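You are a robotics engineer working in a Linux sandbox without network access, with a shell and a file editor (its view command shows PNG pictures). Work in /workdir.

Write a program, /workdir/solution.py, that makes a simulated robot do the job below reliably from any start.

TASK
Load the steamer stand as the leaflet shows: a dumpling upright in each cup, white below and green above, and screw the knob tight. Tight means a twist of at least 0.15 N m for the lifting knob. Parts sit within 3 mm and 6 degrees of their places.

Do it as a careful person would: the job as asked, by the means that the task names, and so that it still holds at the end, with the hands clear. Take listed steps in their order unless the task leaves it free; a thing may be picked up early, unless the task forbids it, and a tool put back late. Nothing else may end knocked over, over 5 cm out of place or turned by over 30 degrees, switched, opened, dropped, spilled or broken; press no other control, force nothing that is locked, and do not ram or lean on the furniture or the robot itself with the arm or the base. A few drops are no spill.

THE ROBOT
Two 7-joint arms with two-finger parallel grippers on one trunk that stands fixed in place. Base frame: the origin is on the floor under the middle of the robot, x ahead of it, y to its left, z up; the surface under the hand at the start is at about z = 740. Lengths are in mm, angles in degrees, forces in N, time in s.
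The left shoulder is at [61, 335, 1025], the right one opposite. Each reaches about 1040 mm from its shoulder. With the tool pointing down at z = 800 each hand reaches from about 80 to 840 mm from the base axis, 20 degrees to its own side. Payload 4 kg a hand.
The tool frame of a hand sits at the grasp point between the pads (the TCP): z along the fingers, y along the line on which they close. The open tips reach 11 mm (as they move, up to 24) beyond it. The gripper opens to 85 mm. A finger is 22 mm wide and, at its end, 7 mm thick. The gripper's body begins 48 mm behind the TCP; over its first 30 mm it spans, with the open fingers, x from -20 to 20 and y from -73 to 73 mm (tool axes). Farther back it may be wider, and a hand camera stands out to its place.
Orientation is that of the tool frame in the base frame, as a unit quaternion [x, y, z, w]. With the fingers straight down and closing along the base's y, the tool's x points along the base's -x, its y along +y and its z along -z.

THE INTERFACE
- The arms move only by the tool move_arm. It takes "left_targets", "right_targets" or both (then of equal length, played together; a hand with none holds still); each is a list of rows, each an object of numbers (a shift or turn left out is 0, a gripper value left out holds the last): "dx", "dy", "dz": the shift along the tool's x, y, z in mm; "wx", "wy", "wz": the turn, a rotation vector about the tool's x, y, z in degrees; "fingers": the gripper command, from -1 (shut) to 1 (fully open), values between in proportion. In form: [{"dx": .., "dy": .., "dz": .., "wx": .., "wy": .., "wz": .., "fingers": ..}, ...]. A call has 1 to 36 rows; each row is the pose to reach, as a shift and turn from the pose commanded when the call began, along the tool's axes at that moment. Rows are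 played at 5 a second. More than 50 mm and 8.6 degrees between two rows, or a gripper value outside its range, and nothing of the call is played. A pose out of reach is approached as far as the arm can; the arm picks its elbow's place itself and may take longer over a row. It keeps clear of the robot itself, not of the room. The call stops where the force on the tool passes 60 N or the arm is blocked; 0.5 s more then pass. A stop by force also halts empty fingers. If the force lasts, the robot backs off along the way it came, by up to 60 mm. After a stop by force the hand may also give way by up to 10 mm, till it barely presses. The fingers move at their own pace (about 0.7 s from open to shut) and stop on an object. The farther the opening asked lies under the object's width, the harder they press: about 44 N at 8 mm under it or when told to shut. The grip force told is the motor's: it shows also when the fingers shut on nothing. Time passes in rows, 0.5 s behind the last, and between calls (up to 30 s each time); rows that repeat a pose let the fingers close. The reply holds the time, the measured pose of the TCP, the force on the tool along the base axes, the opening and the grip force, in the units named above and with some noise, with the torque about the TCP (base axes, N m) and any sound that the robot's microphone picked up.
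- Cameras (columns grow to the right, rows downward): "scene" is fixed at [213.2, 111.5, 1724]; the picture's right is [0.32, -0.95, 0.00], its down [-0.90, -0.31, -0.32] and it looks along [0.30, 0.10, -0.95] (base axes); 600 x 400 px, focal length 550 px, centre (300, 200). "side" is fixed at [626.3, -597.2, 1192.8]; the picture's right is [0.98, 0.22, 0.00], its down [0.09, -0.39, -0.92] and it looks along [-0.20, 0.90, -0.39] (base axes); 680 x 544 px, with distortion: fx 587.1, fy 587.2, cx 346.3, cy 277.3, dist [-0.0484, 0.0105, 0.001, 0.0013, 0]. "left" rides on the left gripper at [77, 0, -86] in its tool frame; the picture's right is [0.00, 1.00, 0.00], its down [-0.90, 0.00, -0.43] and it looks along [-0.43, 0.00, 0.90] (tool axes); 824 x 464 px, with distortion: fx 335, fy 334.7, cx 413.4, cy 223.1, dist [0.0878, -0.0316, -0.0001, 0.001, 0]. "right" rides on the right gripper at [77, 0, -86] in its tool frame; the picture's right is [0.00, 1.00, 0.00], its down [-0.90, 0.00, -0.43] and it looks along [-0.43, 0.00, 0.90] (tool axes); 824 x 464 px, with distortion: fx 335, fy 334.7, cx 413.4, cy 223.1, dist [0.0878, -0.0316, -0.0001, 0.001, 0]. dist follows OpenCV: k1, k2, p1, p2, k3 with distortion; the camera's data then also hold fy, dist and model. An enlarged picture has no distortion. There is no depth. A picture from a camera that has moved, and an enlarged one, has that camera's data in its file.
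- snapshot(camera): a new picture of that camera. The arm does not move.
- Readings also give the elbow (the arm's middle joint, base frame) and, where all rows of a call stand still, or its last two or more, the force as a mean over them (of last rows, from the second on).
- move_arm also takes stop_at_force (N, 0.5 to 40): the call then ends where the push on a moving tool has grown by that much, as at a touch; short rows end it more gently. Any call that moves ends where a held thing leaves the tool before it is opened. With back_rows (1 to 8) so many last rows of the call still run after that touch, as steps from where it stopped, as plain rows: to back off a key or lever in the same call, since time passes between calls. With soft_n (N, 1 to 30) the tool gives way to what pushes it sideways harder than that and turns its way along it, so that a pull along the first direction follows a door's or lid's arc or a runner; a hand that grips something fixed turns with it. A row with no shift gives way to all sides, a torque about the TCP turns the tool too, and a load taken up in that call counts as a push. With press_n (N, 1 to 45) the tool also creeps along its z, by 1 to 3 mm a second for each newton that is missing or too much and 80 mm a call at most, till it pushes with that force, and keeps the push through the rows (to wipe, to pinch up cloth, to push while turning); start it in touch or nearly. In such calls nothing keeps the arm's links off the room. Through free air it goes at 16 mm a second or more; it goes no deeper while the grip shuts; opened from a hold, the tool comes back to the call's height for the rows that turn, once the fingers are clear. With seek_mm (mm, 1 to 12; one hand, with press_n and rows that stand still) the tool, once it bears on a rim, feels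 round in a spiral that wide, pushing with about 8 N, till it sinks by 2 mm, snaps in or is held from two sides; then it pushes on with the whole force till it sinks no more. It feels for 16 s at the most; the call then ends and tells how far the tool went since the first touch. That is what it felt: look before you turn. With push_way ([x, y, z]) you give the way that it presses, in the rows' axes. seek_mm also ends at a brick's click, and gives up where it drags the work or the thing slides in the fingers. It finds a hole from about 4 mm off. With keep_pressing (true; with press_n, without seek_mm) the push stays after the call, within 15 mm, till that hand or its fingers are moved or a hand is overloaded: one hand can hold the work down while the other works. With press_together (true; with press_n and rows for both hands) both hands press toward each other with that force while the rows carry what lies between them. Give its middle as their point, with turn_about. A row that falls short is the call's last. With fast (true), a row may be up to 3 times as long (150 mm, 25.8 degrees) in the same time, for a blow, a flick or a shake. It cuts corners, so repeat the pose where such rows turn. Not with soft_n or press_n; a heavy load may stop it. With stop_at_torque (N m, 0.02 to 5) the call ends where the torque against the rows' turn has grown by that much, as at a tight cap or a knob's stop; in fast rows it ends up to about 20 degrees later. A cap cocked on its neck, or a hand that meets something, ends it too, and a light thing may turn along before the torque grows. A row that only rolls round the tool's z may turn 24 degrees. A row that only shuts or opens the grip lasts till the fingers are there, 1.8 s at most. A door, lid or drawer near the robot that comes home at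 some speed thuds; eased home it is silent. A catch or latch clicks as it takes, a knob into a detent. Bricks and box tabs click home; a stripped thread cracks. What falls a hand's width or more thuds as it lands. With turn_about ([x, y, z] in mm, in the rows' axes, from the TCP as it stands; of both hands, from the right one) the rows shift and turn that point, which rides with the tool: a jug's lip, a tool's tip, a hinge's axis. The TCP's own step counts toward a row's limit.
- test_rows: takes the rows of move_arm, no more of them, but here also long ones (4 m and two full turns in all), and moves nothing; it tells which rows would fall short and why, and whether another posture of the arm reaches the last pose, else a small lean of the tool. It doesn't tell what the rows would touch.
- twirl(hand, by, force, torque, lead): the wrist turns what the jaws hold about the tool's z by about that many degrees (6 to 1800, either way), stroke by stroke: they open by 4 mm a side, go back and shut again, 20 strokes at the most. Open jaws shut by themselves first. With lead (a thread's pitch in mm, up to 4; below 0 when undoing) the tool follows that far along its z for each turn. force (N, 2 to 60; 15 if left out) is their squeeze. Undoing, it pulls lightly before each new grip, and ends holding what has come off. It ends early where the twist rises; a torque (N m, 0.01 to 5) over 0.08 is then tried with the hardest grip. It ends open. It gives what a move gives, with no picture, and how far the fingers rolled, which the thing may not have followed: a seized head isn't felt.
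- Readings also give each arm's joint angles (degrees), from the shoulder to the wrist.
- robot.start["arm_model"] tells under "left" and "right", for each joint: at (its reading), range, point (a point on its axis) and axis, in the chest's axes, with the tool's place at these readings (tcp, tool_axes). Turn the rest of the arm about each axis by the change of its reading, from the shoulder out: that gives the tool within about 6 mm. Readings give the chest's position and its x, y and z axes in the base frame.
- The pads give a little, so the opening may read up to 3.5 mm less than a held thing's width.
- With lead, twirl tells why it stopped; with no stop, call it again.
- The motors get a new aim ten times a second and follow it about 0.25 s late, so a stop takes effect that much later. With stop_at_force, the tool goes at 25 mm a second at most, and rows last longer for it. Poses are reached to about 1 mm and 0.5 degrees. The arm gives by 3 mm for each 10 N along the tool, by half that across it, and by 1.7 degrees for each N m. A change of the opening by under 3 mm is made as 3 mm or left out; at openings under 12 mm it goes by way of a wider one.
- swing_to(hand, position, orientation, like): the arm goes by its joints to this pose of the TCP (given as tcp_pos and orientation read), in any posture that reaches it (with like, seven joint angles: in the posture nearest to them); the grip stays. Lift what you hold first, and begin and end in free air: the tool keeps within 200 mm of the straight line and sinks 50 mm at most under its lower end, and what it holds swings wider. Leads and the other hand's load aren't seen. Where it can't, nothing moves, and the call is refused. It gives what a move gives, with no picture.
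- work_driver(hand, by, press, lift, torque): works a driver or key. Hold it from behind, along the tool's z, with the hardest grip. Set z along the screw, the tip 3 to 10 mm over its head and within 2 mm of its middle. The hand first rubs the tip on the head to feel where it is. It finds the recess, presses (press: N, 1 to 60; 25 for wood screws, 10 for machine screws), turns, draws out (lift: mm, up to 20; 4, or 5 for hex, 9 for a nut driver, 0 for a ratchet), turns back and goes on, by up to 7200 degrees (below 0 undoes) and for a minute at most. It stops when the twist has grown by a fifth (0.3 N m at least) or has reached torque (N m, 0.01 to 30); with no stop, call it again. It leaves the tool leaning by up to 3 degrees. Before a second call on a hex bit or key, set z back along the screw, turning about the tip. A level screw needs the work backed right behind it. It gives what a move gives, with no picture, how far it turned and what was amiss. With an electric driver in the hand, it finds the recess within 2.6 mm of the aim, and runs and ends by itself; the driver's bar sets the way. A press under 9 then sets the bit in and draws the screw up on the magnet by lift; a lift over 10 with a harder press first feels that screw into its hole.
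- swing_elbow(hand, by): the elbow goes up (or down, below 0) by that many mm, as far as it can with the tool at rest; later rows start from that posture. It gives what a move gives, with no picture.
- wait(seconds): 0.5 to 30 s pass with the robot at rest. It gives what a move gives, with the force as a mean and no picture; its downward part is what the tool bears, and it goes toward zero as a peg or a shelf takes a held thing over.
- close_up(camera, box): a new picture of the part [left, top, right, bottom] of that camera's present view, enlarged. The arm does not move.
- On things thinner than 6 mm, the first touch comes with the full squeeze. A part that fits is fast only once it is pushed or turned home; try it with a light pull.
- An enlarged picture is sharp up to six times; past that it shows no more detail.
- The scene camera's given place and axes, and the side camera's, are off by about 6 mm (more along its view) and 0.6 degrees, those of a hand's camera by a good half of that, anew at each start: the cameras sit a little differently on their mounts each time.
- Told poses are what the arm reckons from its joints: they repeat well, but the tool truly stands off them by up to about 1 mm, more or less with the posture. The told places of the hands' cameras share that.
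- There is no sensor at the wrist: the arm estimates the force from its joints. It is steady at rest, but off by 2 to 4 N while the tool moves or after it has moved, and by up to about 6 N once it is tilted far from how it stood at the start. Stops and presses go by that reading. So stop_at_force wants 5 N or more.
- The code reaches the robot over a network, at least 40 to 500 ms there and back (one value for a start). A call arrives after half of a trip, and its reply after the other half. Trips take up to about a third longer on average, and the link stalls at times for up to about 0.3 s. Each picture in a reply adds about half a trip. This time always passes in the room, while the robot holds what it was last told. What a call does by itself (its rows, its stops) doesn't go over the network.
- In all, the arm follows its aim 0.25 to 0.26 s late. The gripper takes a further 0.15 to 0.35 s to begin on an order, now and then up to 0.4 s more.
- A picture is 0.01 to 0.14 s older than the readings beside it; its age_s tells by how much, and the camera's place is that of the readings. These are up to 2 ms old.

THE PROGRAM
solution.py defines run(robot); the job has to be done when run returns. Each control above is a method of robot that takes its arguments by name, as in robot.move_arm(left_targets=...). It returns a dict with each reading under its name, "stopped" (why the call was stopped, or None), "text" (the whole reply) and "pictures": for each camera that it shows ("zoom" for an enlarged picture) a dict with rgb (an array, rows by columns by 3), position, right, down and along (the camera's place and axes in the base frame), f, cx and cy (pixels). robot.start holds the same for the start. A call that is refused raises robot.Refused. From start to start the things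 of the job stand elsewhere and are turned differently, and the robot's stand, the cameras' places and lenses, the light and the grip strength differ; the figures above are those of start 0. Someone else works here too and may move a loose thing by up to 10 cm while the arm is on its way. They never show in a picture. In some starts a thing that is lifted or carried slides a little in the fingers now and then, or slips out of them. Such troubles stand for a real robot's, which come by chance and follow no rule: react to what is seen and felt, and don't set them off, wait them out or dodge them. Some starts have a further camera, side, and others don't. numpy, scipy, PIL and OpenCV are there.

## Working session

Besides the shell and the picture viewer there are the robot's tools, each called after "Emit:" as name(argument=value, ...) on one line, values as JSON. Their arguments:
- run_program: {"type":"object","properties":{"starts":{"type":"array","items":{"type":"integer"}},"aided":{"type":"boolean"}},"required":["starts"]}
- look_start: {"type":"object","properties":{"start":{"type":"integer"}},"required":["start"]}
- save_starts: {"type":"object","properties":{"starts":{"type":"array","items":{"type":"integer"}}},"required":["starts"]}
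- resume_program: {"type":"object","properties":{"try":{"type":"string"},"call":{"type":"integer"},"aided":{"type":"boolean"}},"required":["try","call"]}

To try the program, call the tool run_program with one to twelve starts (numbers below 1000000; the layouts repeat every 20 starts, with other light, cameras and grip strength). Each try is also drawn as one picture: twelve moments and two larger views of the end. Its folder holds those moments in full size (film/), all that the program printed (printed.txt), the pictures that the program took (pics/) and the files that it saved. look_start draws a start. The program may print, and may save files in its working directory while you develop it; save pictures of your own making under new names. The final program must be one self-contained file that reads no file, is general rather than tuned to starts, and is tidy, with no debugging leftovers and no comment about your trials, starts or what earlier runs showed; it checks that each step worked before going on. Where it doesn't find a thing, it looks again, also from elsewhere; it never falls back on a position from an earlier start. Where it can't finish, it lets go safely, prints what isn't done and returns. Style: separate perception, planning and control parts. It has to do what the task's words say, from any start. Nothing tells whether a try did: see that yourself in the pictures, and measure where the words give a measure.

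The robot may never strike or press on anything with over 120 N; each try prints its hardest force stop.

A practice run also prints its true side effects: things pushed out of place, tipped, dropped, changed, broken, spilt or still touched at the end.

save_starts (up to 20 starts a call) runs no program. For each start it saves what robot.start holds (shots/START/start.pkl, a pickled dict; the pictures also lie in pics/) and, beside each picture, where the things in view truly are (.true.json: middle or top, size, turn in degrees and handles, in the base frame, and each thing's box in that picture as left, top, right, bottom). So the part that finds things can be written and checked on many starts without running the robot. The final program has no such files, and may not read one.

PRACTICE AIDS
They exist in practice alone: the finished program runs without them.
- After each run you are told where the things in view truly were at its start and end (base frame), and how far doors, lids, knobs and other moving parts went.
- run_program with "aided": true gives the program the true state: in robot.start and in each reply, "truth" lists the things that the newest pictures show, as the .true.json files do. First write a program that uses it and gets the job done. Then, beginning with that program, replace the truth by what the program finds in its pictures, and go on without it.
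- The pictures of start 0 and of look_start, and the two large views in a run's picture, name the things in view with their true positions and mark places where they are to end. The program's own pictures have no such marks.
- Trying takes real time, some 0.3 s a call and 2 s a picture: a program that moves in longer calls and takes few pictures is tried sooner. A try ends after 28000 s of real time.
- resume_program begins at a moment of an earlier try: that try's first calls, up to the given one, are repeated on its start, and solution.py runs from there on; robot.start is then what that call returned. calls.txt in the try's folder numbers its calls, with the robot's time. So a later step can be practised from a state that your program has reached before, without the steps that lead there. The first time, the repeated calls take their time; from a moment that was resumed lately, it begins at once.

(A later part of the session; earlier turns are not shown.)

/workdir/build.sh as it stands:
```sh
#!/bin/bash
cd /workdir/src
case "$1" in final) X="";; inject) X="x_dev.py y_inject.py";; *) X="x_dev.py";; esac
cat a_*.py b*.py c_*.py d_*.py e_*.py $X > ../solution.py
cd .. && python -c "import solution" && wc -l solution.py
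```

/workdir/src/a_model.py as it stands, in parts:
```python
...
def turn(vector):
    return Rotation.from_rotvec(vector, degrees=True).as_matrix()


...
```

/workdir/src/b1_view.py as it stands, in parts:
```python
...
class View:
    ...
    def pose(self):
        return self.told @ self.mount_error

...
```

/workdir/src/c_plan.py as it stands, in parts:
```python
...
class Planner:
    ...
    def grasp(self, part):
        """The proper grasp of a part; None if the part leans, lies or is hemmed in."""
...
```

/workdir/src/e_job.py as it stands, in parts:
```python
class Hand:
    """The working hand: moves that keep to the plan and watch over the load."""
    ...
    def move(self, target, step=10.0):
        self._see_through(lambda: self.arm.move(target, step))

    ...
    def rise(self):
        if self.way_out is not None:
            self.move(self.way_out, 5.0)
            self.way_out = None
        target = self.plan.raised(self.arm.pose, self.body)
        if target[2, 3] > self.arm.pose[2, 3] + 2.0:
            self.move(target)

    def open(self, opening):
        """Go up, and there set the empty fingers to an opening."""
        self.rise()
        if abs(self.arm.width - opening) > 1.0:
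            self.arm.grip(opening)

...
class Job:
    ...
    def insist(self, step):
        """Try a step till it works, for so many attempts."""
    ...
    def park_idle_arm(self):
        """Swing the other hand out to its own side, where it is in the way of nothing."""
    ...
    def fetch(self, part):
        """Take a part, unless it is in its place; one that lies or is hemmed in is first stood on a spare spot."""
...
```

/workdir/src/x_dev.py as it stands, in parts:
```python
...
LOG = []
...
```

```bash
cd /workdir && cat src/a_model.py; sed -n 1,80p src/x_dev.py
```

```text
"""Load the dumpling steamer stand in the leaflet's order and tighten its knob.

The left arm does the work, guided by its hand camera. Lengths are in mm and
angles in degrees. A pose is a 4 x 4 matrix; a part's pose has its origin in the
middle of the part's underside and its z along the part's axis.
"""
import contextlib
import functools
import itertools
import math
from dataclasses import dataclass, replace

import cv2
import numpy as np
from scipy import ndimage
from scipy.optimize import least_squares
from scipy.spatial import KDTree
from scipy.spatial.transform import Rotation

# =============================================================================
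# Models of the parts and of the hand
# =============================================================================


@dataclass(frozen=True)
class Shape:
    """A round part: convex bodies as (height, radius) profiles, and sharp rings on its end faces."""
    bodies: tuple
    rings: tuple = ()


@dataclass(frozen=True, eq=False)
class Kind:
    """A sort of part, and how the fingers take it."""
    name: str
    shape: Shape
    radius: float
    height: float
    pinch_height: float  # of the pinched spot over the part's underside
    pinch_depth: float   # of that spot behind the fingertips
    width: float         # opening that holds the part
    opening: float       # opening that clears the part

    def surface(self):
        """Points on the part's surface, in its own axes."""
        return np.vstack([np.zeros(3)] + [circle(*ring, 24) for body in self.shape.bodies for ring in body])


@dataclass(eq=False)
class Part:
    """A thing of some kind, where it was last seen."""
    kind: Kind
    pose: np.ndarray

    @property
    def middle(self):
        return carry(self.pose, self.kind.height / 2 * UP)

    @property
    def surface(self):
        return carry(self.pose, self.kind.surface)


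def tube(height):
    return Shape((((0, 10), (height, 10)),), ((height, 10), (height, 5.4), (0, 10), (0, 5.4)))


DISC = Shape((((8, 61.7),),))
DISH = Shape((((9, 83), (21, 84)),))
MUSHROOM = Shape((((0, 9), (15.5, 8.7), (29.5, 7.8)),
                  ((29.5, 7.8), (36.5, 15.9), (47, 15.8), (49, 14.1), (50, 13))))
PURSE = Shape((((0, 13), (3, 17.4), (6, 19.5), (9, 20), (12, 19.6), (15, 18.5), (18, 17), (21, 14.4),
                (25, 9.4), (30, 5)),))

STAND = Kind("stand", DISC, 62.0, 12.0, 0.0, 0.0, 0.0, 0.0)
PLATE = Kind("plate", DISH, 84.0, 21.0, 16.0, 5.5, 3.3, 15.0)
SHORT_SLEEVE = Kind("short sleeve", tube(21), 10.0, 21.0, 15.0, 6.0, 19.2, 31.0)
LONG_SLEEVE = Kind("long sleeve", tube(35), 10.0, 35.0, 27.0, 8.0, 19.2, 31.0)
KNOB = Kind("knob", MUSHROOM, 16.0, 50.0, 42.5, 6.5, 31.8, 45.0)
WHITE = Kind("white dumpling", PURSE, 20.0, 30.0, 10.5, 4.0, 36.2, 49.0)
GREEN = Kind("green dumpling", PURSE, 20.0, 30.0, 10.5, 4.0, 36.2, 49.0)
SLEEVES = (SHORT_SLEEVE, LONG_SLEEVE)
DUMPLINGS = (WHITE, GREEN)
STEPS = (SHORT_SLEEVE, PLATE, *[WHITE] * 4, LONG_SLEEVE, PLATE, *[GREEN] * 4, KNOB)

PLACE_TOLERANCE, TURN_TOLERANCE = 3.0, 6.0
NOMINAL_TABLE = 740.0
BOARD_HEIGHT, CLUTTER_HEIGHT, LEAFLET_LEAN = 8.0, 55.0, 28.0
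POST_RADIUS, POST_HEIGHT, PEG_HEIGHT = 4.0, 106.0, 20.0
DUMPLING_GIVE = 3.8
RIM_RADIUS, FLOOR_HEIGHT, HUB_HEIGHT, CUP_HEIGHT = 82.7, 9.8, 12.0, 2.0
THREAD_PITCH, THREAD_LENGTH = 1.25, 7.3
BELLY = np.array([0.0, 0.0, 12.0])
PLEATED_TOP = ((26.8, 7.2), (25.6, 8.7), (24.3, 10.3), (22.8, 12.0), (21.3, 14.0))
CUPS = np.array([(34, 34, CUP_HEIGHT), (-34, -34, CUP_HEIGHT),
                 (34, -34, CUP_HEIGHT), (-34, 34, CUP_HEIGHT)], float)
VENTS = np.array([(a * c - b * s, a * s + b * c, FLOOR_HEIGHT)
                  for c, s in ((1, 0), (0, 1), (-1, 0), (0, -1))
                  for a, b in ((58, 0), (66, -7), (66, 7), (74, -14), (74, 0), (74, 14))], float)

UP = np.array([0.0, 0.0, 1.0])
LEVEL = np.eye(3)[:2]
TOOL_DOWN = np.diag([-1.0, 1.0, -1.0])
FULL_OPENING = 85.0
CAMERA, GAZE = np.array([77.0, 0.0, -86.0]), np.array([-0.25, 0.0, 0.97])
WRIST_LENGTH = 310.0


def pose(position=(0, 0, 0), rotation=np.eye(3)):
    matrix = np.eye(4)
    matrix[:3, :3], matrix[:3, 3] = rotation, position
    return matrix


def carry(matrix, points):
    """Express points, given in a pose's own axes, in the pose's parent frame."""
    return np.asarray(points, float) @ matrix[:3, :3].T + matrix[:3, 3]


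def shifted(matrix, shift):
    return pose(matrix[:3, 3] + shift, matrix[:3, :3])


def at_height(matrix, z):
    return shifted(matrix, (z - matrix[2, 3]) * UP)


def turn(vector):
    return Rotation.from_rotvec(vector, degrees=True).as_matrix()


def unit(vector):
    return vector / np.linalg.norm(vector, axis=-1, keepdims=True)


def heading(angle):
    return np.array([math.cos(math.radians(angle)), math.sin(math.radians(angle)), 0.0])


def circle(height, radius, count=72):
    angles = np.linspace(0, 2 * np.pi, count, endpoint=False)
    return np.stack([radius * np.cos(angles), radius * np.sin(angles), np.full(count, float(height))], -1)


def bearing(vector):
    return math.degrees(math.atan2(vector[1], vector[0]))


def wrap(angle, period=360.0):
    return (angle + period / 2) % period - period / 2


def tilt(matrix):
    return math.degrees(math.acos(np.clip(matrix[2, 2], -1.0, 1.0)))


def levelling(axis):
    """The least rotation that brings an axis upright."""
    return Rotation.align_vectors([UP], [axis])[0].as_matrix()


def apart(a, b):
    """Horizontal distance between two poses."""
    return float(np.linalg.norm(a[:2, 3] - b[:2, 3]))


def difference(a, b, axis_only=False):
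    """The distance between two poses, and the angle between them or between their z axes."""
    change = np.linalg.inv(a) @ b
    angle = tilt(change) if axis_only else math.degrees(Rotation.from_matrix(change[:3, :3]).magnitude())
    return float(np.linalg.norm(change[:3, 3])), angle


def tool_pose(position, yaw, pitch=0.0, roll=0.0):
    """Fingers down; a positive pitch swings the hand camera over the fingertips."""
    lean = Rotation.from_euler("ZYX", [yaw, pitch, roll], degrees=True).as_matrix()
    return pose(position, lean @ TOOL_DOWN)


def tool_angles(tool):
    return Rotation.from_matrix(tool[:3, :3] @ TOOL_DOWN).as_euler("ZYX", degrees=True)


def tip_reach(opening):
    """How far the fingertips stand beyond the TCP; they swing on a linkage."""
    return math.sqrt(57.15 ** 2 - (opening / 2 - 5.0) ** 2) - 33.0


def hand_boxes(opening):
    """Boxes (x, y and z ranges in the tool frame) that together cover the hand."""
    tip, gap = tip_reach(opening), opening / 2
    finger = [((-11, 11), (gap, gap + 7), (tip - 37, tip - 3)),
              ((-7, 7), (gap, gap + 7), (tip - 3, tip)),
              ((-8, 8), (gap + 7, gap + 13), (tip - 37, tip - 7)),
              ((-14, 14), (gap, gap + 18), (tip - 48, tip - 35)),
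              ((-14, 14), (gap + 18, gap + 35), (tip - 62, tip - 40)),
              ((-18, 18), (30, 63 + gap / 4), (-80, tip - 62))]
    other = [(x, (-y[1], -y[0]), z) for x, y, z in finger]
    body = [((-20, 20), (-30, 30), (-95, -48)),
            ((-54, -30), (-17, 17), (-120, -78)),
            ((60, 98), (-13, 13), (-116, -80)),
            ((-38, 38), (-38, 38), (-135, -95)),
            ((-38, 80), (-43, 43), (-165, -135)),
            ((-48, 48), (-48, 48), (-240, -165)),
            ((-58, 58), (-58, 58), (-WRIST_LENGTH, -240))]
    return finger + other + body


class Linkage:
    """An arm's chain of joints."""

    def __init__(self, start, side):
        model, chest = start["arm_model"][side], np.array(start["chest position"])
        self.rest, self.limits = np.array(model["at"]), np.array(model["range"])
        self.points, self.axes = np.array(model["point"]) + chest, unit(np.array(model["axis"]))
        self.tool = pose(np.array(model["tcp"]) + chest, np.array(model["tool_axes"]).T)
        self.shoulder = self.points[1]

    def forward(self, joints):
        """The tool's pose, and each joint's place."""
        link, points = np.eye(4), []
        for point, rotation in zip(self.points, turn(self.axes * (joints - self.rest)[:, None])):
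            points.append(carry(link, point))
            link = link @ pose(point - rotation @ point, rotation)
        return link @ self.tool, np.array(points)

    def posture(self, tool, near=None):
        """The joints for a tool pose, near given ones or else with the elbow at its highest; None if out of reach."""
        facing = bearing(tool[:3, 3] - WRIST_LENGTH * tool[:3, 2] - self.shoulder)
        guess = np.array([0.0, 30.0, 0.0, 90.0, 0.0, 60.0, 0.0])
        guess[0] = wrap(facing - bearing(self.forward(guess)[0][:3, 3] - self.shoulder)) * self.axes[0, 2]
        guess[6] = wrap(tool_angles(tool)[0] - tool_angles(self.forward(guess)[0])[0]) * np.sign(self.axes[6, 2])

        def misfit(joints):
            reached, points = self.forward(joints)
            twist = Rotation.from_matrix(reached[:3, :3] @ tool[:3, :3].T).as_rotvec(degrees=True)
            elbow = (points[3] - self.shoulder) @ heading(facing + 90.0) if near is None else 0.1 * (joints - near)
            return np.r_[reached[:3, 3] - tool[:3, 3], 5.0 * twist, elbow]

        low, high = self.limits.T + [[2.0], [-2.0]]
        guess = np.clip(guess if near is None else near, low + 1.0, high - 1.0)
        solution = least_squares(misfit, guess, bounds=(low, high), max_nfev=30)
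        return solution.x if np.abs(solution.fun[:6]).max() < 2.0 else None


# ---- development wrapper ----
import pickle, sys, traceback, time
LOG = []
_NAMES={'steamer stand':STAND,'steamer plate':PLATE,'short sleeve':SHORT_SLEEVE,'long sleeve':LONG_SLEEVE,'lifting knob':KNOB,'white potato dumpling':WHITE,'green potato dumpling':GREEN}
class Spy:
    def __init__(s, robot): s.r=robot; s.start=robot.start; s.Refused=robot.Refused; s.state=robot.start; s.truth=robot.start.get('truth',[]); s.n=0; s.elbow=0; s.rolled=0; s.te=0
    def __getattr__(s, name):
        def call(**k):
            rep=getattr(s.r,name)(**k); s.n+=1
            if name in('snapshot','close_up'):
                p=dict(list(rep['pictures'].values())[0]); p['rgb']=cv2.imencode('.png',p['rgb'])[1]
                f=sys._getframe(2); tags=[]
                while f and len(tags)<4: tags.append(f.f_code.co_name); f=f.f_back
                s.truth=rep.get('truth',[])
                LOG.append(dict(tag='<'.join(tags),call=s.n,kind=(JOB.world.remaining or [KNOB])[0].name,err=JOB.hand.eye.mount_error,pic=p,truth=s.truth,state={a:b for a,b in s.state.items() if a not in('pictures','truth','text','arm_model')}))
            else:
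                s.state=rep
                s.elbow=max(getattr(s,'elbow',0),rep['left_elbow'][1])
                if name=='twirl': s.rolled=getattr(s,'rolled',0)+rep['fingers rolled']; s.te=max(getattr(s,'te',0),rep['left_elbow'][1])
                if rep['stopped'] or rep.get('heard'): print(f"   #{s.n} t={rep['time_s']} {name} stop: {str(rep['stopped'])[:70]} | {rep.get('heard')} | tcp {rep['left_tcp_pos']} w {rep['left_width']} f {rep['left_grasp_force']} F {rep['left_contact_force']}")
            return rep
        return call
def _truth(kind,p):
    c=[t for t in SPY.truth if _NAMES.get(t['name']) is kind]
    if not c or p is None: return None
    m=carry(p,UP*(53 if kind is STAND else kind.height/2)); t=min(c,key=lambda t:np.linalg.norm(t['centre']-m))
    return f"err {np.round(m-t['centre'],1)} tilt {tilt(p):.1f}/{t['tilt']}"
def _all():
    T={}
    for e in LOG[-8:]:
        if 'scan' in e['tag']: T.update({(t['name'],tuple(t['centre'])):t for t in e['truth'] if t['name'] in _NAMES})
    return ' '.join(_NAMES[t['name']].name[:2]+str([int(c) for c in t['centre']]+[t['tilt']]).replace(' ','') for t in T.values() if t['tilt'] or t['name']==next(k for k,v in _NAMES.items() if v is (JOB.world.remaining or [KNOB])[0]))
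def _wrap(name,after):
    f=globals()[name]
    def g(*a,**k):
        r=f(*a,**k); after(r,*a,**k); return r
    globals()[name]=g
_who=lambda: sys._getframe(3).f_code.co_name+'<'+sys._getframe(4).f_code.co_name
_wrap('measure_standing',lambda r,v,kind,*a,**k: print(f"     #{SPY.n} standing {kind.name} {_who()} s={r.support:.2f} {_truth(kind,r.pose)}"))
_wrap('measure_held',lambda r,v,kind,T,w,g: print(f"     #{SPY.n} held {kind.name} s={r.support:.2f} w={w} f={JOB.arm.squeeze} slid {np.round((r.pose-g)[:3,3]@T[:3,:3],1)} {difference(g,r.pose,True)[1]:.1f} {_truth(kind,r.pose)}"))
_wrap('search_dumpling',lambda r,v,g,S: sys._getframe(2).f_code.co_name!='measure_held' and print(f"     #{SPY.n} cup {_who()} s={r.support:.2f} off {np.round((r.pose-g)[:2,3],1)} {_truth(GREEN if g[2,3]>JOB.world.table+60 else WHITE,r.pose)}"))
_wrap('measure_height',lambda r,v,kind,g: print(f"     #{SPY.n} height {kind.name} {len(v)} {np.round(r[:3,3],1)} {_truth(kind,r)}"))
_wrap('find_plate',lambda r,v,g,reach: print(f"     #{SPY.n} plate {_who()} {None if r is None else np.round(difference(g,r),1)} {_truth(PLATE,r)}"))
_wrap('take_stock',lambda r,*a,**k: print(f"     #{SPY.n} stock",' '.join(p.kind.name[:2]+str(np.round([*p.pose[:3,3],tilt(p.pose)]).astype(int).tolist()).replace(' ','') for p in r)+'\n        truth '+_all()))
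_wrap('calibrate',lambda r,S: print(f"     calib {len(S)} {np.round(r[0][:3,3],1)} table {r[1][2,3]:.1f} res {r[2]:.2f}"))
_init=Job.__init__
def _init2(s,robot):
    global JOB; JOB=s; _init(s,robot)
Job.__init__=_init2
_run=run
def run(robot):
    global SPY; SPY=Spy(robot); t0=time.process_time()
    try: _run(SPY)
    except Exception: traceback.print_exc(file=sys.stdout)
    finally: pickle.dump(LOG,open('log.pkl','wb'))
    print('END',SPY.n,SPY.state['time_s'],'tight',JOB.tight,'rolled',getattr(SPY,'rolled',0),'elbow',SPY.elbow,getattr(SPY,'te',0),'wall',JOB.world.room.wall,'cpu',round(time.process_time()-t0)); print(' '*2500+'.')
_wrap('search_fallen',lambda r,V,kind,c,S: print(f"     #{SPY.n} fallen {kind.name} at {np.round(c)} {len(V)}v s={r.support:.2f} -> {np.round(Part(kind,r.pose).middle)} {_truth(kind,r.pose)}"))
def _mwrap(cls,name,after):
    f=getattr(cls,name)
    def g(*a,**k):
        r=f(*a,**k); after(r,*a,**k); return r
    setattr(cls,name,g)
def _g(s,part,g): return f"ang {np.round(tool_angles(g.tool))} w {g.width:.1f} gap {s.clearance(g.tool,g.opening,s.world.obstacles(part),True):.1f} slide {g.slide is not None}"
_mwrap(Planner,'salvage',lambda r,s,part: print(f"     salvage {part.kind.name} tilt {tilt(part.pose):.0f} {_g(s,part,r)}"))
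_mwrap(Planner,'resting',lambda r,s,load,now: print(f"     resting {np.round(r[:3,3])} ang {np.round(tool_angles(r))} tilt {tilt(r@load.held):.0f}"))
_insist=Job.insist
def _insist2(s,step):
    def st(a):
        try: return step(a)
        except (Mishap,Failure): raise
        except Exception: traceback.print_exc(file=sys.stdout); raise
    return _insist(s,st)
Job.insist=_insist2
_take=Job.take
def _take2(s,part,grasp,watchful):
    print(f"     take {part.kind.name} {_g(s.plan,part,grasp)} watch {watchful}"); return _take(s,part,grasp,watchful)
Job.take=_take2
```

```bash
cd /workdir && wc -l solution.py; tail -60 solution.py; ls runs | tail -30
```

```text
13 solution.py
import numpy as np
def run(robot):
    def grip(o,n=2):
        a=robot.move_arm(left_targets=[{"fingers":2*o/85-1}]*n); b=robot.wait(seconds=.5); return b
    robot.move_arm(left_targets=[{'dz':-20*i} for i in (1,2,3,3)])
    for a,o in ((49,35.4),(44,35.4),(39.6,36.2)):
        S=[]
        for k in range(18):
            t0=grip(a)['time_s']; r=robot.move_arm(left_targets=[{"fingers":2*o/85-1,'dz':.01*(i+1)} for i in range(1+k%3)])
            for i in range(3):
                S.append((round(r['time_s']-t0,1),r['left_width'],r['left_grasp_force'])); r=robot.wait(seconds=.5)
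        S=np.array(S); print(a,o)
        print('  '+' | '.join(f"{t}: {np.unique(S[S[:,0]==t,1]).tolist()} {S[S[:,0]==t,2].max()}" for t in np.unique(S[:,0])))
028_start21
028_start32
029_start21
029_start23
029_start24
029_start25
029_start26
029_start32
030_start21
031_start1
032_start40
032_start41
032_start42
032_start43
032_start44
032_start45
032_start46
032_start47
032_start48
032_start49
032_start50
032_start51
033_start50
034_start50
035_start50
036_start50
037_start50
038_start50
039_start50
040_start50
```

```bash
cd /workdir && cat > src/z_exp.py <<'EOF'


# ---- gripper experiment ----
class _Done(Exception): pass
PATTERNS=[(44,35.4),(39.6,36.2),(42,35.4),(44,34.4),(44,36.2),(46,35.4)]
RESULTS=[]
def _cycles(hand,part,grasp):
    rng=np.random.default_rng(len(RESULTS)+int(abs(part.pose[0,3])*10))
    R=SPY.r; base=hand.arm.pose; arm=hand.arm
    def grip(o):
        a=R.move_arm(left_targets=[{"fingers":2*o/85-1}]*2); b=R.wait(seconds=.5); arm.reply=b; return a,b
    pats=PATTERNS[(SEED%3)*2:(SEED%3)*2+2]
    a0,o=pats[0] if part.kind is WHITE else pats[1]
    rows=[]
    for k in range(30):
        grip(44)
        T=pose(base[:3,3]+base[:3,1]*rng.uniform(-1,1)+base[:3,0]*rng.uniform(-1,1)+UP*rng.uniform(-.3,.8), turn(rng.uniform(-6,6)*UP)@base[:3,:3])
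        arm.move(T,5.0)
        if a0!=44:
            if a0>44: grip(49)
            grip(a0)
        w0=arm.width
        a,b=grip(o)
        rows.append((w0,a['left_width'],a['left_grasp_force'],b['left_width'],b['left_grasp_force'],bool(a['stopped'])))
    grip(49); arm.move(base,5.0)
    rows=np.array(rows,float); RESULTS.append((part.kind.name,a0,o,rows))
    bad=[tuple(r) for r in rows if r[2]>4 or r[4]>4 or r[5] or r[3]<o-1.8 or r[1]<o-1.8]
    print(f"PAT {a0}->{o} {part.kind.name} w {rows[:,3].min()}..{rows[:,3].max()} f {rows[:,4].min()}..{rows[:,4].max()} bad {bad}")
    raise _Done
Hand.close_on=_cycles
def _exp(job):
    global SEED
    SEED=int(abs(SPY.start['left_tcp_pos'][0])*10)
    job.park_idle_arm(); job.insist(job.scout.survey)
    for part in [p for p in job.world.loose if p.kind in DUMPLINGS]:
        if job.plan.grasp(part) is None: continue
        try: job.fetch(part)
        except _Done: pass
        except job.troubles as e: print('skip',e)
        job.plan.failed.clear(); job.hand.rise()
    pickle.dump(RESULTS,open('res.pkl','wb')); LOG.clear()
Job.run=_exp
EOF
./build.sh && cat src/z_exp.py >> solution.py && python -c "import solution"
```

```text
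2208 solution.py
```

Emit:
run_program(starts=[40,41,42,43,45,47,48,49,50], aided=true)

```text
start 40: the program ran to its end; ended at 54 s after 26 calls; force stops 0; side effects: none; picture: runs/041_start40/film.png
truly, at the start (base frame, mm): steamer stand middle [522.0, 164.0, 793.0], turned -86.0 degrees; short sleeve middle [408.0, 216.0, 758.0], turned -101.0 degrees; steamer plate middle [427.0, 378.0, 751.0], turned -93.0 degrees; white potato dumpling middle [581.0, 454.0, 763.0], turned -92.0 degrees; white potato dumpling middle [580.0, 398.0, 763.0], turned -55.0 degrees; white potato dumpling middle [578.0, 342.0, 763.0], turned -18.0 degrees; white potato dumpling middle [576.0, 286.0, 763.0], turned 19.0 degrees; long sleeve middle [396.0, 159.0, 765.0], turned -101.0 degrees; steamer plate middle [425.0, -53.0, 751.0], turned -93.0 degrees; green potato dumpling middle [584.0, 59.0, 763.0], turned -90.0 degrees; green potato dumpling middle [584.0, 3.0, 763.0], turned -53.0 degrees; green potato dumpling middle [584.0, -53.0, 763.0], turned -16.0 degrees; green potato dumpling middle [584.0, -109.0, 763.0], turned 21.0 degrees; lifting knob middle [385.0, 102.0, 773.0], turned -101.0 degrees; white dumpling board middle [579.0, 370.0, 744.0], turned -92.0 degrees; peg board middle [396.0, 159.0, 750.0], turned -101.0 degrees
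truly, at the end (base frame, mm): steamer stand middle [522.0, 164.0, 793.0], turned -86.0 degrees; short sleeve middle [408.0, 216.0, 758.0], turned -101.0 degrees; steamer plate middle [427.0, 378.0, 751.0], turned -93.0 degrees; white potato dumpling middle [581.0, 454.0, 763.0], turned -92.0 degrees; white potato dumpling middle [580.0, 398.0, 763.0], turned -55.0 degrees; white potato dumpling middle [578.0, 342.0, 763.0], turned -18.0 degrees; white potato dumpling middle [576.0, 286.0, 763.0], turned 19.0 degrees; long sleeve middle [396.0, 159.0, 765.0], turned -101.0 degrees; steamer plate middle [425.0, -53.0, 751.0], turned -93.0 degrees; green potato dumpling middle [584.0, 59.0, 763.0], turned -90.0 degrees; green potato dumpling middle [584.0, 3.0, 763.0], turned -53.0 degrees; green potato dumpling middle [584.0, -53.0, 763.0], turned -16.0 degrees; green potato dumpling middle [584.0, -109.0, 763.0], turned 21.0 degrees; lifting knob middle [385.0, 102.0, 773.0], turned -101.0 degrees; green dumpling board middle [584.0, -25.0, 744.0], turned -90.0 degrees; three well tin middle [410.0, -265.0, 764.0], turned -90.0 degrees
                                                                                                                                                                                                                                                                                                                                                                                                                                                                                                                                                                                                                                                                                                                                                                                                                                                                                                                                                                                                                                                                                                                                                                                                                                                                                         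                                                                                                                                                                                                                                                                                                                                                                                                                                                                                                                                                                                                                                                                                                                                                                                                                                                                                                                                                                                                                                                                                                                                                                                                                                                                                                         .

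start 41: the program ran to its end; ended at 54 s after 25 calls; force stops 0; side effects: none; picture: runs/041_start41/film.png
truly, at the start (base frame, mm): steamer stand middle [502.0, 265.0, 793.0], turned -92.0 degrees; short sleeve middle [352.0, 309.0, 758.0], turned -83.0 degrees; steamer plate middle [443.0, 500.0, 751.0], turned -87.0 degrees; white potato dumpling middle [584.0, 539.0, 763.0], turned -90.0 degrees; white potato dumpling middle [584.0, 483.0, 763.0], turned -53.0 degrees; white potato dumpling middle [584.0, 427.0, 763.0], turned -16.0 degrees; white potato dumpling middle [584.0, 371.0, 763.0], turned 21.0 degrees; long sleeve middle [359.0, 252.0, 765.0], turned -83.0 degrees; steamer plate middle [422.0, 54.0, 751.0], turned -86.0 degrees; green potato dumpling middle [584.0, 159.0, 763.0], turned -90.0 degrees; green potato dumpling middle [584.0, 103.0, 763.0], turned -53.0 degrees; green potato dumpling middle [584.0, 47.0, 763.0], turned -16.0 degrees; green potato dumpling middle [584.0, -9.0, 763.0], turned 21.0 degrees; lifting knob middle [366.0, 194.0, 773.0], turned -83.0 degrees; three well tin middle [410.0, -165.0, 764.0], turned -90.0 degrees; green dumpling board middle [584.0, 75.0, 744.0], turned -90.0 degrees
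truly, at the end (base frame, mm): steamer stand middle [502.0, 265.0, 793.0], turned -92.0 degrees; short sleeve middle [352.0, 309.0, 758.0], turned -83.0 degrees; steamer plate middle [443.0, 500.0, 751.0], turned -87.0 degrees; white potato dumpling middle [584.0, 539.0, 763.0], turned -90.0 degrees; white potato dumpling middle [584.0, 483.0, 763.0], turned -53.0 degrees; white potato dumpling middle [584.0, 427.0, 763.0], turned -16.0 degrees; white potato dumpling middle [584.0, 371.0, 763.0], turned 21.0 degrees; long sleeve middle [359.0, 252.0, 765.0], turned -83.0 degrees; steamer plate middle [422.0, 54.0, 751.0], turned -86.0 degrees; green potato dumpling middle [584.0, 159.0, 763.0], turned -90.0 degrees; green potato dumpling middle [584.0, 103.0, 763.0], turned -53.0 degrees; green potato dumpling middle [584.0, 47.0, 763.0], turned -16.0 degrees; green potato dumpling middle [584.0, -9.0, 763.0], turned 21.0 degrees; lifting knob middle [366.0, 194.0, 773.0], turned -83.0 degrees; green dumpling board middle [584.0, 75.0, 744.0], turned -90.0 degrees; three well tin middle [410.0, -165.0, 764.0], turned -90.0 degrees
                                                                                                                                                                                                                                                                                                                                                                                                                                                                                                                                                                                                                                                                                                                                                                                                                                                                                                                                                                                                                                                                                                                                                                                                                                                                                              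                                                                                                                                                                                                                                                                                                                                                                                                                                                                                                                                                                                                                                                                                                                                                                                                                                                                                                                                                                                                                                                                                                                                                                                                                                                                                                    .

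start 42: the program ran to its end; ended at 57 s after 26 calls; force stops 0; side effects: none; picture: runs/041_start42/film.png
truly, at the start (base frame, mm): steamer stand middle [443.0, 217.0, 793.0], turned -90.0 degrees; short sleeve middle [281.0, 288.0, 758.0], turned -80.0 degrees; steamer plate middle [311.0, 441.0, 751.0], turned -86.0 degrees; white potato dumpling middle [464.0, 494.0, 763.0], turned -89.0 degrees; white potato dumpling middle [465.0, 438.0, 763.0], turned -52.0 degrees; white potato dumpling middle [466.0, 382.0, 763.0], turned -15.0 degrees; white potato dumpling middle [466.0, 326.0, 763.0], turned 22.0 degrees; long sleeve middle [291.0, 231.0, 765.0], turned -80.0 degrees; steamer plate middle [312.0, 21.0, 751.0], turned -96.0 degrees; green potato dumpling middle [469.0, 83.0, 763.0], turned -90.0 degrees; green potato dumpling middle [469.0, 27.0, 763.0], turned -53.0 degrees; green potato dumpling middle [469.0, -29.0, 763.0], turned -16.0 degrees; green potato dumpling middle [469.0, -85.0, 763.0], turned 21.0 degrees; lifting knob middle [301.0, 174.0, 773.0], turned -80.0 degrees; green dumpling board middle [469.0, -1.0, 744.0], turned -90.0 degrees; white dumpling board middle [465.0, 410.0, 744.0], turned -89.0 degrees
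truly, at the end (base frame, mm): steamer stand middle [443.0, 217.0, 793.0], turned -90.0 degrees; short sleeve middle [281.0, 288.0, 758.0], turned -80.0 degrees; steamer plate middle [311.0, 441.0, 751.0], turned -86.0 degrees; white potato dumpling middle [464.0, 494.0, 763.0], turned -89.0 degrees; white potato dumpling middle [465.0, 438.0, 763.0], turned -52.0 degrees; white potato dumpling middle [466.0, 382.0, 763.0], turned -15.0 degrees; white potato dumpling middle [466.0, 326.0, 763.0], turned 22.0 degrees; long sleeve middle [291.0, 231.0, 765.0], turned -80.0 degrees; steamer plate middle [312.0, 21.0, 751.0], turned -96.0 degrees; green potato dumpling middle [469.0, 83.0, 763.0], turned -90.0 degrees; green potato dumpling middle [469.0, 27.0, 763.0], turned -53.0 degrees; green potato dumpling middle [469.0, -29.0, 763.0], turned -16.0 degrees; green potato dumpling middle [469.0, -85.0, 763.0], turned 21.0 degrees; lifting knob middle [301.0, 174.0, 773.0], turned -80.0 degrees; green dumpling board middle [469.0, -1.0, 744.0], turned -90.0 degrees; three well tin middle [310.0, -215.0, 764.0], turned -90.0 degrees
                                                                                                                                                                                                                                                                                                                                                                                                                                                                                                                                                                                                                                                                                                                                                                                                                                                                                                                                                                                                                                                                                                                                                                                                                                                                                              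                                                                                                                                                                                                                                                                                                                                                                                                                                                                                                                                                                                                                                                                                                                                                                                                                                                                                                                                                                                                                                                                                                                                                                                                                                                                                                    .

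start 43: the program ran to its end; ended at 55 s after 25 calls; force stops 0; side effects: none; picture: runs/041_start43/film.png
truly, at the start (base frame, mm): steamer stand middle [506.0, 166.0, 793.0], turned -92.0 degrees; short sleeve middle [298.0, 219.0, 758.0], turned -77.0 degrees; steamer plate middle [351.0, 404.0, 751.0], turned -90.0 degrees; white potato dumpling middle [532.0, 453.0, 763.0], turned -86.0 degrees; white potato dumpling middle [536.0, 397.0, 763.0], turned -49.0 degrees; white potato dumpling middle [540.0, 341.0, 763.0], turned -12.0 degrees; white potato dumpling middle [544.0, 285.0, 763.0], turned 25.0 degrees; long sleeve middle [310.0, 163.0, 765.0], turned -77.0 degrees; steamer plate middle [370.0, -68.0, 751.0], turned -95.0 degrees; green potato dumpling middle [540.0, 56.0, 763.0], turned -92.0 degrees; green potato dumpling middle [538.0, 0.0, 763.0], turned -55.0 degrees; green potato dumpling middle [536.0, -55.0, 763.0], turned -18.0 degrees; green potato dumpling middle [535.0, -111.0, 763.0], turned 19.0 degrees; lifting knob middle [323.0, 106.0, 773.0], turned -77.0 degrees; green dumpling board middle [537.0, -28.0, 744.0], turned -92.0 degrees; white dumpling board middle [538.0, 369.0, 744.0], turned -86.0 degrees
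truly, at the end (base frame, mm): steamer stand middle [506.0, 166.0, 793.0], turned -92.0 degrees; short sleeve middle [298.0, 219.0, 758.0], turned -77.0 degrees; steamer plate middle [351.0, 404.0, 751.0], turned -90.0 degrees; white potato dumpling middle [532.0, 453.0, 763.0], turned -86.0 degrees; white potato dumpling middle [536.0, 397.0, 763.0], turned -49.0 degrees; white potato dumpling middle [540.0, 341.0, 763.0], turned -12.0 degrees; white potato dumpling middle [544.0, 285.0, 763.0], turned 25.0 degrees; long sleeve middle [310.0, 163.0, 765.0], turned -77.0 degrees; steamer plate middle [370.0, -68.0, 751.0], turned -95.0 degrees; green potato dumpling middle [540.0, 56.0, 763.0], turned -92.0 degrees; green potato dumpling middle [538.0, 0.0, 763.0], turned -55.0 degrees; green potato dumpling middle [536.0, -55.0, 763.0], turned -18.0 degrees; green potato dumpling middle [535.0, -111.0, 763.0], turned 19.0 degrees; lifting knob middle [323.0, 106.0, 773.0], turned -77.0 degrees; three well tin middle [360.0, -265.0, 764.0], turned -90.0 degrees; green dumpling board middle [537.0, -28.0, 744.0], turned -92.0 degrees
                                                                                                                                                                                                                                                                                                                                                                                                                                                                                                                                                                                                                                                                                                                                                                                                                                                                                                                                                                                                                                                                                                                                                                                                                                                                                            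                                                                                                                                                                                                                                                                                                                                                                                                                                                                                                                                                                                                                                                                                                                                                                                                                                                                                                                                                                                                                                                                                                                                                                                                                                                                                                      .

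start 45: the program ran to its end; ended at 53 s after 26 calls; force stops 0; side effects: none; picture: runs/041_start45/film.png
truly, at the start (base frame, mm): steamer stand middle [408.0, 161.0, 793.0], turned 88.0 degrees; short sleeve middle [247.0, 234.0, 758.0], turned -89.0 degrees; steamer plate middle [324.0, 385.0, 751.0], turned 83.0 degrees; white potato dumpling middle [484.0, 439.0, 763.0], turned -90.0 degrees; white potato dumpling middle [484.0, 383.0, 763.0], turned -53.0 degrees; white potato dumpling middle [484.0, 327.0, 763.0], turned -16.0 degrees; white potato dumpling middle [484.0, 271.0, 763.0], turned 21.0 degrees; long sleeve middle [248.0, 176.0, 765.0], turned -89.0 degrees; steamer plate middle [322.0, -59.0, 751.0], turned -165.0 degrees; green potato dumpling middle [484.0, 59.0, 763.0], turned -90.0 degrees; green potato dumpling middle [484.0, 3.0, 763.0], turned -53.0 degrees; green potato dumpling middle [484.0, -53.0, 763.0], turned -16.0 degrees; green potato dumpling middle [484.0, -109.0, 763.0], turned 21.0 degrees; lifting knob middle [248.0, 118.0, 773.0], turned -89.0 degrees; white dumpling board middle [484.0, 355.0, 744.0], turned -90.0 degrees; green dumpling board middle [484.0, -25.0, 744.0], turned -90.0 degrees
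truly, at the end (base frame, mm): steamer stand middle [408.0, 161.0, 793.0], turned 88.0 degrees; short sleeve middle [247.0, 234.0, 758.0], turned -89.0 degrees; steamer plate middle [324.0, 385.0, 751.0], turned 83.0 degrees; white potato dumpling middle [484.0, 439.0, 763.0], turned -90.0 degrees; white potato dumpling middle [484.0, 383.0, 763.0], turned -53.0 degrees; white potato dumpling middle [484.0, 327.0, 763.0], turned -16.0 degrees; white potato dumpling middle [484.0, 271.0, 763.0], turned 21.0 degrees; long sleeve middle [248.0, 176.0, 765.0], turned -89.0 degrees; steamer plate middle [322.0, -59.0, 751.0], turned -165.0 degrees; green potato dumpling middle [484.0, 59.0, 763.0], turned -90.0 degrees; green potato dumpling middle [484.0, 3.0, 763.0], turned -53.0 degrees; green potato dumpling middle [484.0, -53.0, 763.0], turned -16.0 degrees; green potato dumpling middle [484.0, -109.0, 763.0], turned 21.0 degrees; lifting knob middle [248.0, 118.0, 773.0], turned -89.0 degrees; green dumpling board middle [484.0, -25.0, 744.0], turned -90.0 degrees; three well tin middle [310.0, -265.0, 764.0], turned -90.0 degrees
                                                                                                                                                                                                                                                                                                                                                                                                                                                                                                                                                                                                                                                                                                                                                                                                                                                                                                                                                                                                                                                                                                                                                                                                                                                                                             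                                                                                                                                                                                                                                                                                                                                                                                                                                                                                                                                                                                                                                                                                                                                                                                                                                                                                                                                                                                                                                                                                                                                                                                                                                                                                                     .

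start 47: the program ran to its end; ended at 60 s after 26 calls; force stops 0; side effects: none; picture: runs/041_start47/film.png
truly, at the start (base frame, mm): steamer stand middle [565.0, 265.0, 793.0], turned -92.0 degrees; short sleeve middle [383.0, 313.0, 758.0], turned -84.0 degrees; steamer plate middle [416.0, 451.0, 751.0], turned -92.0 degrees; white potato dumpling middle [583.0, 559.0, 763.0], turned -93.0 degrees; white potato dumpling middle [580.0, 503.0, 763.0], turned -56.0 degrees; white potato dumpling middle [577.0, 448.0, 763.0], turned -19.0 degrees; white potato dumpling middle [574.0, 392.0, 763.0], turned 18.0 degrees; long sleeve middle [389.0, 256.0, 765.0], turned -84.0 degrees; steamer plate middle [430.0, 47.0, 751.0], turned -89.0 degrees; green potato dumpling middle [587.0, 133.0, 763.0], turned -95.0 degrees; green potato dumpling middle [583.0, 77.0, 763.0], turned -58.0 degrees; green potato dumpling middle [579.0, 21.0, 763.0], turned -21.0 degrees; green potato dumpling middle [574.0, -35.0, 763.0], turned 16.0 degrees; lifting knob middle [396.0, 198.0, 773.0], turned -84.0 degrees; three well tin middle [410.0, -165.0, 764.0], turned -90.0 degrees; green dumpling board middle [581.0, 49.0, 744.0], turned -95.0 degrees
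truly, at the end (base frame, mm): steamer stand middle [565.0, 265.0, 793.0], turned -92.0 degrees; short sleeve middle [383.0, 313.0, 758.0], turned -84.0 degrees; steamer plate middle [416.0, 451.0, 751.0], turned -92.0 degrees; white potato dumpling middle [583.0, 559.0, 763.0], turned -93.0 degrees; white potato dumpling middle [580.0, 503.0, 763.0], turned -56.0 degrees; white potato dumpling middle [577.0, 448.0, 763.0], turned -19.0 degrees; white potato dumpling middle [574.0, 392.0, 763.0], turned 18.0 degrees; long sleeve middle [389.0, 256.0, 765.0], turned -84.0 degrees; steamer plate middle [430.0, 47.0, 751.0], turned -89.0 degrees; green potato dumpling middle [587.0, 133.0, 763.0], turned -95.0 degrees; green potato dumpling middle [583.0, 77.0, 763.0], turned -58.0 degrees; green potato dumpling middle [579.0, 21.0, 763.0], turned -21.0 degrees; green potato dumpling middle [574.0, -35.0, 763.0], turned 16.0 degrees; lifting knob middle [396.0, 198.0, 773.0], turned -84.0 degrees; green dumpling board middle [581.0, 49.0, 744.0], turned -95.0 degrees; three well tin middle [410.0, -165.0, 764.0], turned -90.0 degrees
                                                                                                                                                                                                                                                                                                                                                                                                                                                                                                                                                                                                                                                                                                                                                                                                                                                                                                                                                                                                                                                                                                                                                                                                                                                                                              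                                                                                                                                                                                                                                                                                                                                                                                                                                                                                                                                                                                                                                                                                                                                                                                                                                                                                                                                                                                                                                                                                                                                                                                                                                                                                                    .

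start 48: the program ran to its end; ended at 55 s after 25 calls; force stops 0; side effects: none; picture: runs/041_start48/film.png
truly, at the start (base frame, mm): steamer stand middle [535.0, 165.0, 793.0], turned -90.0 degrees; short sleeve middle [363.0, 228.0, 758.0], turned -63.0 degrees; steamer plate middle [428.0, 367.0, 751.0], turned -90.0 degrees; white potato dumpling middle [573.0, 443.0, 763.0], turned -88.0 degrees; white potato dumpling middle [575.0, 387.0, 763.0], turned -51.0 degrees; white potato dumpling middle [577.0, 331.0, 763.0], turned -14.0 degrees; white potato dumpling middle [580.0, 275.0, 763.0], turned 23.0 degrees; long sleeve middle [389.0, 176.0, 765.0], turned -63.0 degrees; steamer plate middle [425.0, -47.0, 751.0], turned -83.0 degrees; green potato dumpling middle [571.0, 10.0, 763.0], turned -88.0 degrees; green potato dumpling middle [573.0, -46.0, 763.0], turned -51.0 degrees; green potato dumpling middle [575.0, -102.0, 763.0], turned -14.0 degrees; green potato dumpling middle [577.0, -158.0, 763.0], turned 23.0 degrees; lifting knob middle [415.0, 124.0, 773.0], turned -63.0 degrees; white dumpling board middle [576.0, 359.0, 744.0], turned -88.0 degrees; green dumpling board middle [574.0, -74.0, 744.0], turned -88.0 degrees
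truly, at the end (base frame, mm): steamer stand middle [535.0, 165.0, 793.0], turned -90.0 degrees; short sleeve middle [363.0, 228.0, 758.0], turned -63.0 degrees; steamer plate middle [428.0, 367.0, 751.0], turned -90.0 degrees; white potato dumpling middle [573.0, 443.0, 763.0], turned -88.0 degrees; white potato dumpling middle [575.0, 387.0, 763.0], turned -51.0 degrees; white potato dumpling middle [577.0, 331.0, 763.0], turned -14.0 degrees; white potato dumpling middle [580.0, 275.0, 763.0], turned 23.0 degrees; long sleeve middle [389.0, 176.0, 765.0], turned -63.0 degrees; steamer plate middle [425.0, -47.0, 751.0], turned -83.0 degrees; green potato dumpling middle [571.0, 10.0, 763.0], turned -88.0 degrees; green potato dumpling middle [573.0, -46.0, 763.0], turned -51.0 degrees; green potato dumpling middle [575.0, -102.0, 763.0], turned -14.0 degrees; green potato dumpling middle [577.0, -158.0, 763.0], turned 23.0 degrees; lifting knob middle [415.0, 124.0, 773.0], turned -63.0 degrees; green dumpling board middle [574.0, -74.0, 744.0], turned -88.0 degrees; three well tin middle [410.0, -265.0, 764.0], turned -90.0 degrees
                                                                                                                                                                                                                                                                                                                                                                                                                                                                                                                                                                                                                                                                                                                                                                                                                                                                                                                                                                                                                                                                                                                                                                                                                                                                                         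                                                                                                                                                                                                                                                                                                                                                                                                                                                                                                                                                                                                                                                                                                                                                                                                                                                                                                                                                                                                                                                                                                                                                                                                                                                                                                         .

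start 49: the program ran to its end; ended at 56 s after 26 calls; force stops 0; side effects: none; picture: runs/041_start49/film.png
truly, at the start (base frame, mm): steamer stand middle [535.0, 165.0, 793.0], turned -90.0 degrees; short sleeve middle [379.0, 220.0, 758.0], turned -72.0 degrees; steamer plate middle [404.0, 379.0, 751.0], turned -89.0 degrees; white potato dumpling middle [581.0, 467.0, 763.0], turned -95.0 degrees; white potato dumpling middle [576.0, 411.0, 763.0], turned -58.0 degrees; white potato dumpling middle [571.0, 355.0, 763.0], turned -21.0 degrees; white potato dumpling middle [566.0, 299.0, 763.0], turned 16.0 degrees; long sleeve middle [397.0, 165.0, 765.0], turned -72.0 degrees; steamer plate middle [411.0, -73.0, 751.0], turned -84.0 degrees; green potato dumpling middle [584.0, 59.0, 763.0], turned -90.0 degrees; green potato dumpling middle [584.0, 3.0, 763.0], turned -53.0 degrees; green potato dumpling middle [584.0, -53.0, 763.0], turned -16.0 degrees; green potato dumpling middle [584.0, -109.0, 763.0], turned 21.0 degrees; lifting knob middle [415.0, 109.0, 773.0], turned -72.0 degrees; white dumpling board middle [574.0, 383.0, 744.0], turned -95.0 degrees; peg board middle [397.0, 165.0, 750.0], turned -72.0 degrees
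truly, at the end (base frame, mm): steamer stand middle [535.0, 165.0, 793.0], turned -90.0 degrees; short sleeve middle [379.0, 220.0, 758.0], turned -72.0 degrees; steamer plate middle [404.0, 379.0, 751.0], turned -89.0 degrees; white potato dumpling middle [581.0, 467.0, 763.0], turned -95.0 degrees; white potato dumpling middle [576.0, 411.0, 763.0], turned -58.0 degrees; white potato dumpling middle [571.0, 355.0, 763.0], turned -21.0 degrees; white potato dumpling middle [566.0, 299.0, 763.0], turned 16.0 degrees; long sleeve middle [397.0, 165.0, 765.0], turned -72.0 degrees; steamer plate middle [411.0, -73.0, 751.0], turned -84.0 degrees; green potato dumpling middle [584.0, 59.0, 763.0], turned -90.0 degrees; green potato dumpling middle [584.0, 3.0, 763.0], turned -53.0 degrees; green potato dumpling middle [584.0, -53.0, 763.0], turned -16.0 degrees; green potato dumpling middle [584.0, -109.0, 763.0], turned 21.0 degrees; lifting knob middle [415.0, 109.0, 773.0], turned -72.0 degrees; three well tin middle [410.0, -265.0, 764.0], turned -90.0 degrees; green dumpling board middle [584.0, -25.0, 744.0], turned -90.0 degrees
                                                                                                                                                                                                                                                                                                                                                                                                                                                                                                                                                                                                                                                                                                                                                                                                                                                                                                                                                                                                                                                                                                                                                                                                                                                                                            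                                                                                                                                                                                                                                                                                                                                                                                                                                                                                                                                                                                                                                                                                                                                                                                                                                                                                                                                                                                                                                                                                                                                                                                                                                                                                                      .

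start 50: the program ran to its end; ended at 54 s after 26 calls; force stops 0; side effects: none; picture: runs/041_start50/film.png
truly, at the start (base frame, mm): steamer stand middle [435.0, 165.0, 793.0], turned -90.0 degrees; short sleeve middle [297.0, 269.0, 758.0], turned -96.0 degrees; steamer plate middle [327.0, 425.0, 751.0], turned 70.0 degrees; white potato dumpling middle [484.0, 439.0, 763.0], turned -90.0 degrees; white potato dumpling middle [484.0, 383.0, 763.0], turned -53.0 degrees; white potato dumpling middle [484.0, 327.0, 763.0], turned -16.0 degrees; white potato dumpling middle [484.0, 271.0, 763.0], turned 21.0 degrees; long sleeve middle [291.0, 212.0, 765.0], turned -96.0 degrees; steamer plate middle [329.0, -62.0, 751.0], turned -101.0 degrees; green potato dumpling middle [484.0, 59.0, 763.0], turned -90.0 degrees; green potato dumpling middle [484.0, 3.0, 763.0], turned -53.0 degrees; green potato dumpling middle [484.0, -53.0, 763.0], turned -16.0 degrees; green potato dumpling middle [484.0, -109.0, 763.0], turned 21.0 degrees; lifting knob middle [284.0, 154.0, 773.0], turned -96.0 degrees; white dumpling board middle [484.0, 355.0, 744.0], turned -90.0 degrees; green dumpling board middle [484.0, -25.0, 744.0], turned -90.0 degrees
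truly, at the end (base frame, mm): steamer stand middle [435.0, 165.0, 793.0], turned -90.0 degrees; short sleeve middle [297.0, 269.0, 758.0], turned -96.0 degrees; steamer plate middle [327.0, 425.0, 751.0], turned 70.0 degrees; white potato dumpling middle [484.0, 439.0, 763.0], turned -90.0 degrees; white potato dumpling middle [484.0, 383.0, 763.0], turned -53.0 degrees; white potato dumpling middle [484.0, 327.0, 763.0], turned -16.0 degrees; white potato dumpling middle [484.0, 271.0, 763.0], turned 21.0 degrees; long sleeve middle [291.0, 212.0, 765.0], turned -96.0 degrees; steamer plate middle [329.0, -62.0, 751.0], turned -101.0 degrees; green potato dumpling middle [484.0, 59.0, 763.0], turned -90.0 degrees; green potato dumpling middle [484.0, 3.0, 763.0], turned -53.0 degrees; green potato dumpling middle [484.0, -53.0, 763.0], turned -16.0 degrees; green potato dumpling middle [484.0, -109.0, 763.0], turned 21.0 degrees; lifting knob middle [284.0, 154.0, 773.0], turned -96.0 degrees; green dumpling board middle [484.0, -25.0, 744.0], turned -90.0 degrees; three well tin middle [310.0, -265.0, 764.0], turned -90.0 degrees
                                                                                                                                                                                                                                                                                                                                                                                                                                                                                                                                                                                                                                                                                                                                                                                                                                                                                                                                                                                                                                                                                                                                                                                                                                                                                            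                                                                                                                                                                                                                                                                                                                                                                                                                                                                                                                                                                                                                                                                                                                                                                                                                                                                                                                                                                                                                                                                                                                                                                                                                                                                                                      .
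```

```bash
cd /workdir && cut -c1-250 runs/041_start40/printed.txt | head -40; grep -n "def grasp" -A45 src/c_plan.py | head -120
```

```text
     #13 stock pl[425,377,743,0] pl[424,-54,743,0]
        truth sh[408,216,758,0]
     #15 plate calibrate<survey [0.7 0.1] err [-1.2 -0.5  1.7] tilt 0.2/0
     #17 plate calibrate<survey [1.2 0.2] err [-1.4  0.4  1.9] tilt 0.4/0
     #20 plate calibrate<survey [2.  0.3] err [ 0.8 -0.6  1.7] tilt 0.1/0
     #22 plate calibrate<survey [0.6 0.2] err [-0.7 -0.3  2.1] tilt 0.1/0
     #24 plate calibrate<survey [1.2 0.3] err [-0.  -0.2  2.1] tilt 0.2/0
     #26 plate calibrate<survey [2.3 0.3] err [0.2 1.  1.6] tilt 0.2/0
     calib 6 [-0.1 -0.6  2.4] table 739.9 res 0.45
     #26 stock pl[426,378,741,0] pl[425,-53,741,0] wh[577,343,748,0] wh[579,398,748,0] wh[580,454,748,0] gr[583,-109,748,0] gr[583,3,748,0] gr[583,59,748,0] gr[583,-53,748,0] st[521,164,740,0] wh[576,286,748,0] sh[407,216,748,0] kn[385,102,748,0] lo[
        truth sh[408,216,758,0]
Traceback (most recent call last):
  File "solution.py", line 2184, in run
    try: _run(SPY)
         ~~~~^^^^^
  File "solution.py", line 2127, in run
    job.run()
    ~~~~~~~^^
  File "solution.py", line 2244, in _exp
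    if job.plan.grasp(part) is None: continue
       ~~~~~~~~~~~~~~^^^^^^
  File "solution.py", line 1264, in grasp
    kind, rings, place = part.kind, self.world.obstacles(but=part), self.world.place_for(part.kind)
                                                                    ~~~~~~~~~~~~~~~~~~~~^^^^^^^^^^^
  File "solution.py", line 959, in place_for
    return next(cup for cup in self.cups if self.in_cup(cup) is None)
StopIteration
END 26 54.2 tight False rolled 0 elbow 361.1 0 wall 513.0 cpu 15
                                                                                                                                                                                                                                                          
396:    def grasp(self, part):
397-        """The proper grasp of a part; None if the part leans, lies or is hemmed in."""
398-        kind, rings, place = part.kind, self.world.obstacles(but=part), self.world.place_for(part.kind)
399-        if kind is PLATE:
400-            return Grasp(cheapest(self.plate_takes(part, place, rings)), kind.width, kind.opening, True)
401-        if tilt(part.pose) > self.UPRIGHT:
402-            return None
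403-        tool = cheapest(self.upright_takes(part, place, rings))
404-        return Grasp(tool, kind.width, kind.opening, True) if self.clearance(tool, kind.opening, rings) > 0.5 else None
405-
406-    def setting(self, load, place):
407-        """The pose in which a load best stands upright at a place."""
408-        kind, rings = load.part.kind, self.world.obstacles(but=load.part)
409-        grip = np.linalg.inv(load.held)
410-        if kind is PLATE:
411-            return min(self.plate_goals(place), key=lambda goal: self.plate_swing(load.part.pose, goal)
412-                       + self.cost(goal @ grip, kind.opening, rings))
413-        goals = [pose(place, turn((yaw - tool_angles(grip)[0]) * UP)) for yaw in self.YAWS]
414-        return min(goals, key=lambda goal: self.cost(shifted(goal @ grip, self.release_lift(kind)), kind.opening, rings))
415-
416-    def in_place(self, kind, where):
417-        """Whether a pose, as measured, is well within the next place of a kind; the post centres what is on it."""
418-        place = self.world.place_for(kind)
419-        askew = min(difference(goal, where)[1] for goal in self.plate_goals(place)) if kind is PLATE else tilt(where)
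420-        allowed = 0.75 * PLACE_TOLERANCE if kind in DUMPLINGS else POST_RADIUS
421-        return np.linalg.norm(where[:3, 3] - place) < allowed and askew < 0.6 * TURN_TOLERANCE
422-
423-    def knob_pinch(self, knob):
424-        """The tool pose from which the knob is twirled, with the wrist wound back for a stroke."""
425-        spot = carry(knob.pose, KNOB.pinch_height * UP)
426-        return self.pinch(KNOB, spot, bearing(spot - self.linkage.shoulder) + 180.0 + 100.0, 0.0)
427-
428-    def lowest_on_post(self, tool, kind):
429-        """A pose, raised till the hand's body clears the post that rises between the fingers."""
430-        while self.post_gap(tool, kind.width) < 1.5 and tool[2, 3] < self.travel_height:
431-            tool = shifted(tool, UP)
432-        return tool
433-
434-    # ----- Picking up what has fallen, and standing it on a spare spot -----
435-
436-    def first_reached(self, options):
437-        """The cheapest of some (cost, tool pose, choice) triples whose pose the arm reaches."""
438-        for cost, tool, choice in sorted(options, key=lambda option: option[0])[:60]:
439-            if cost < 1000.0 and self.reaches(tool):
440-                return choice
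441-        raise Mishap("the arm finds no way there")
```

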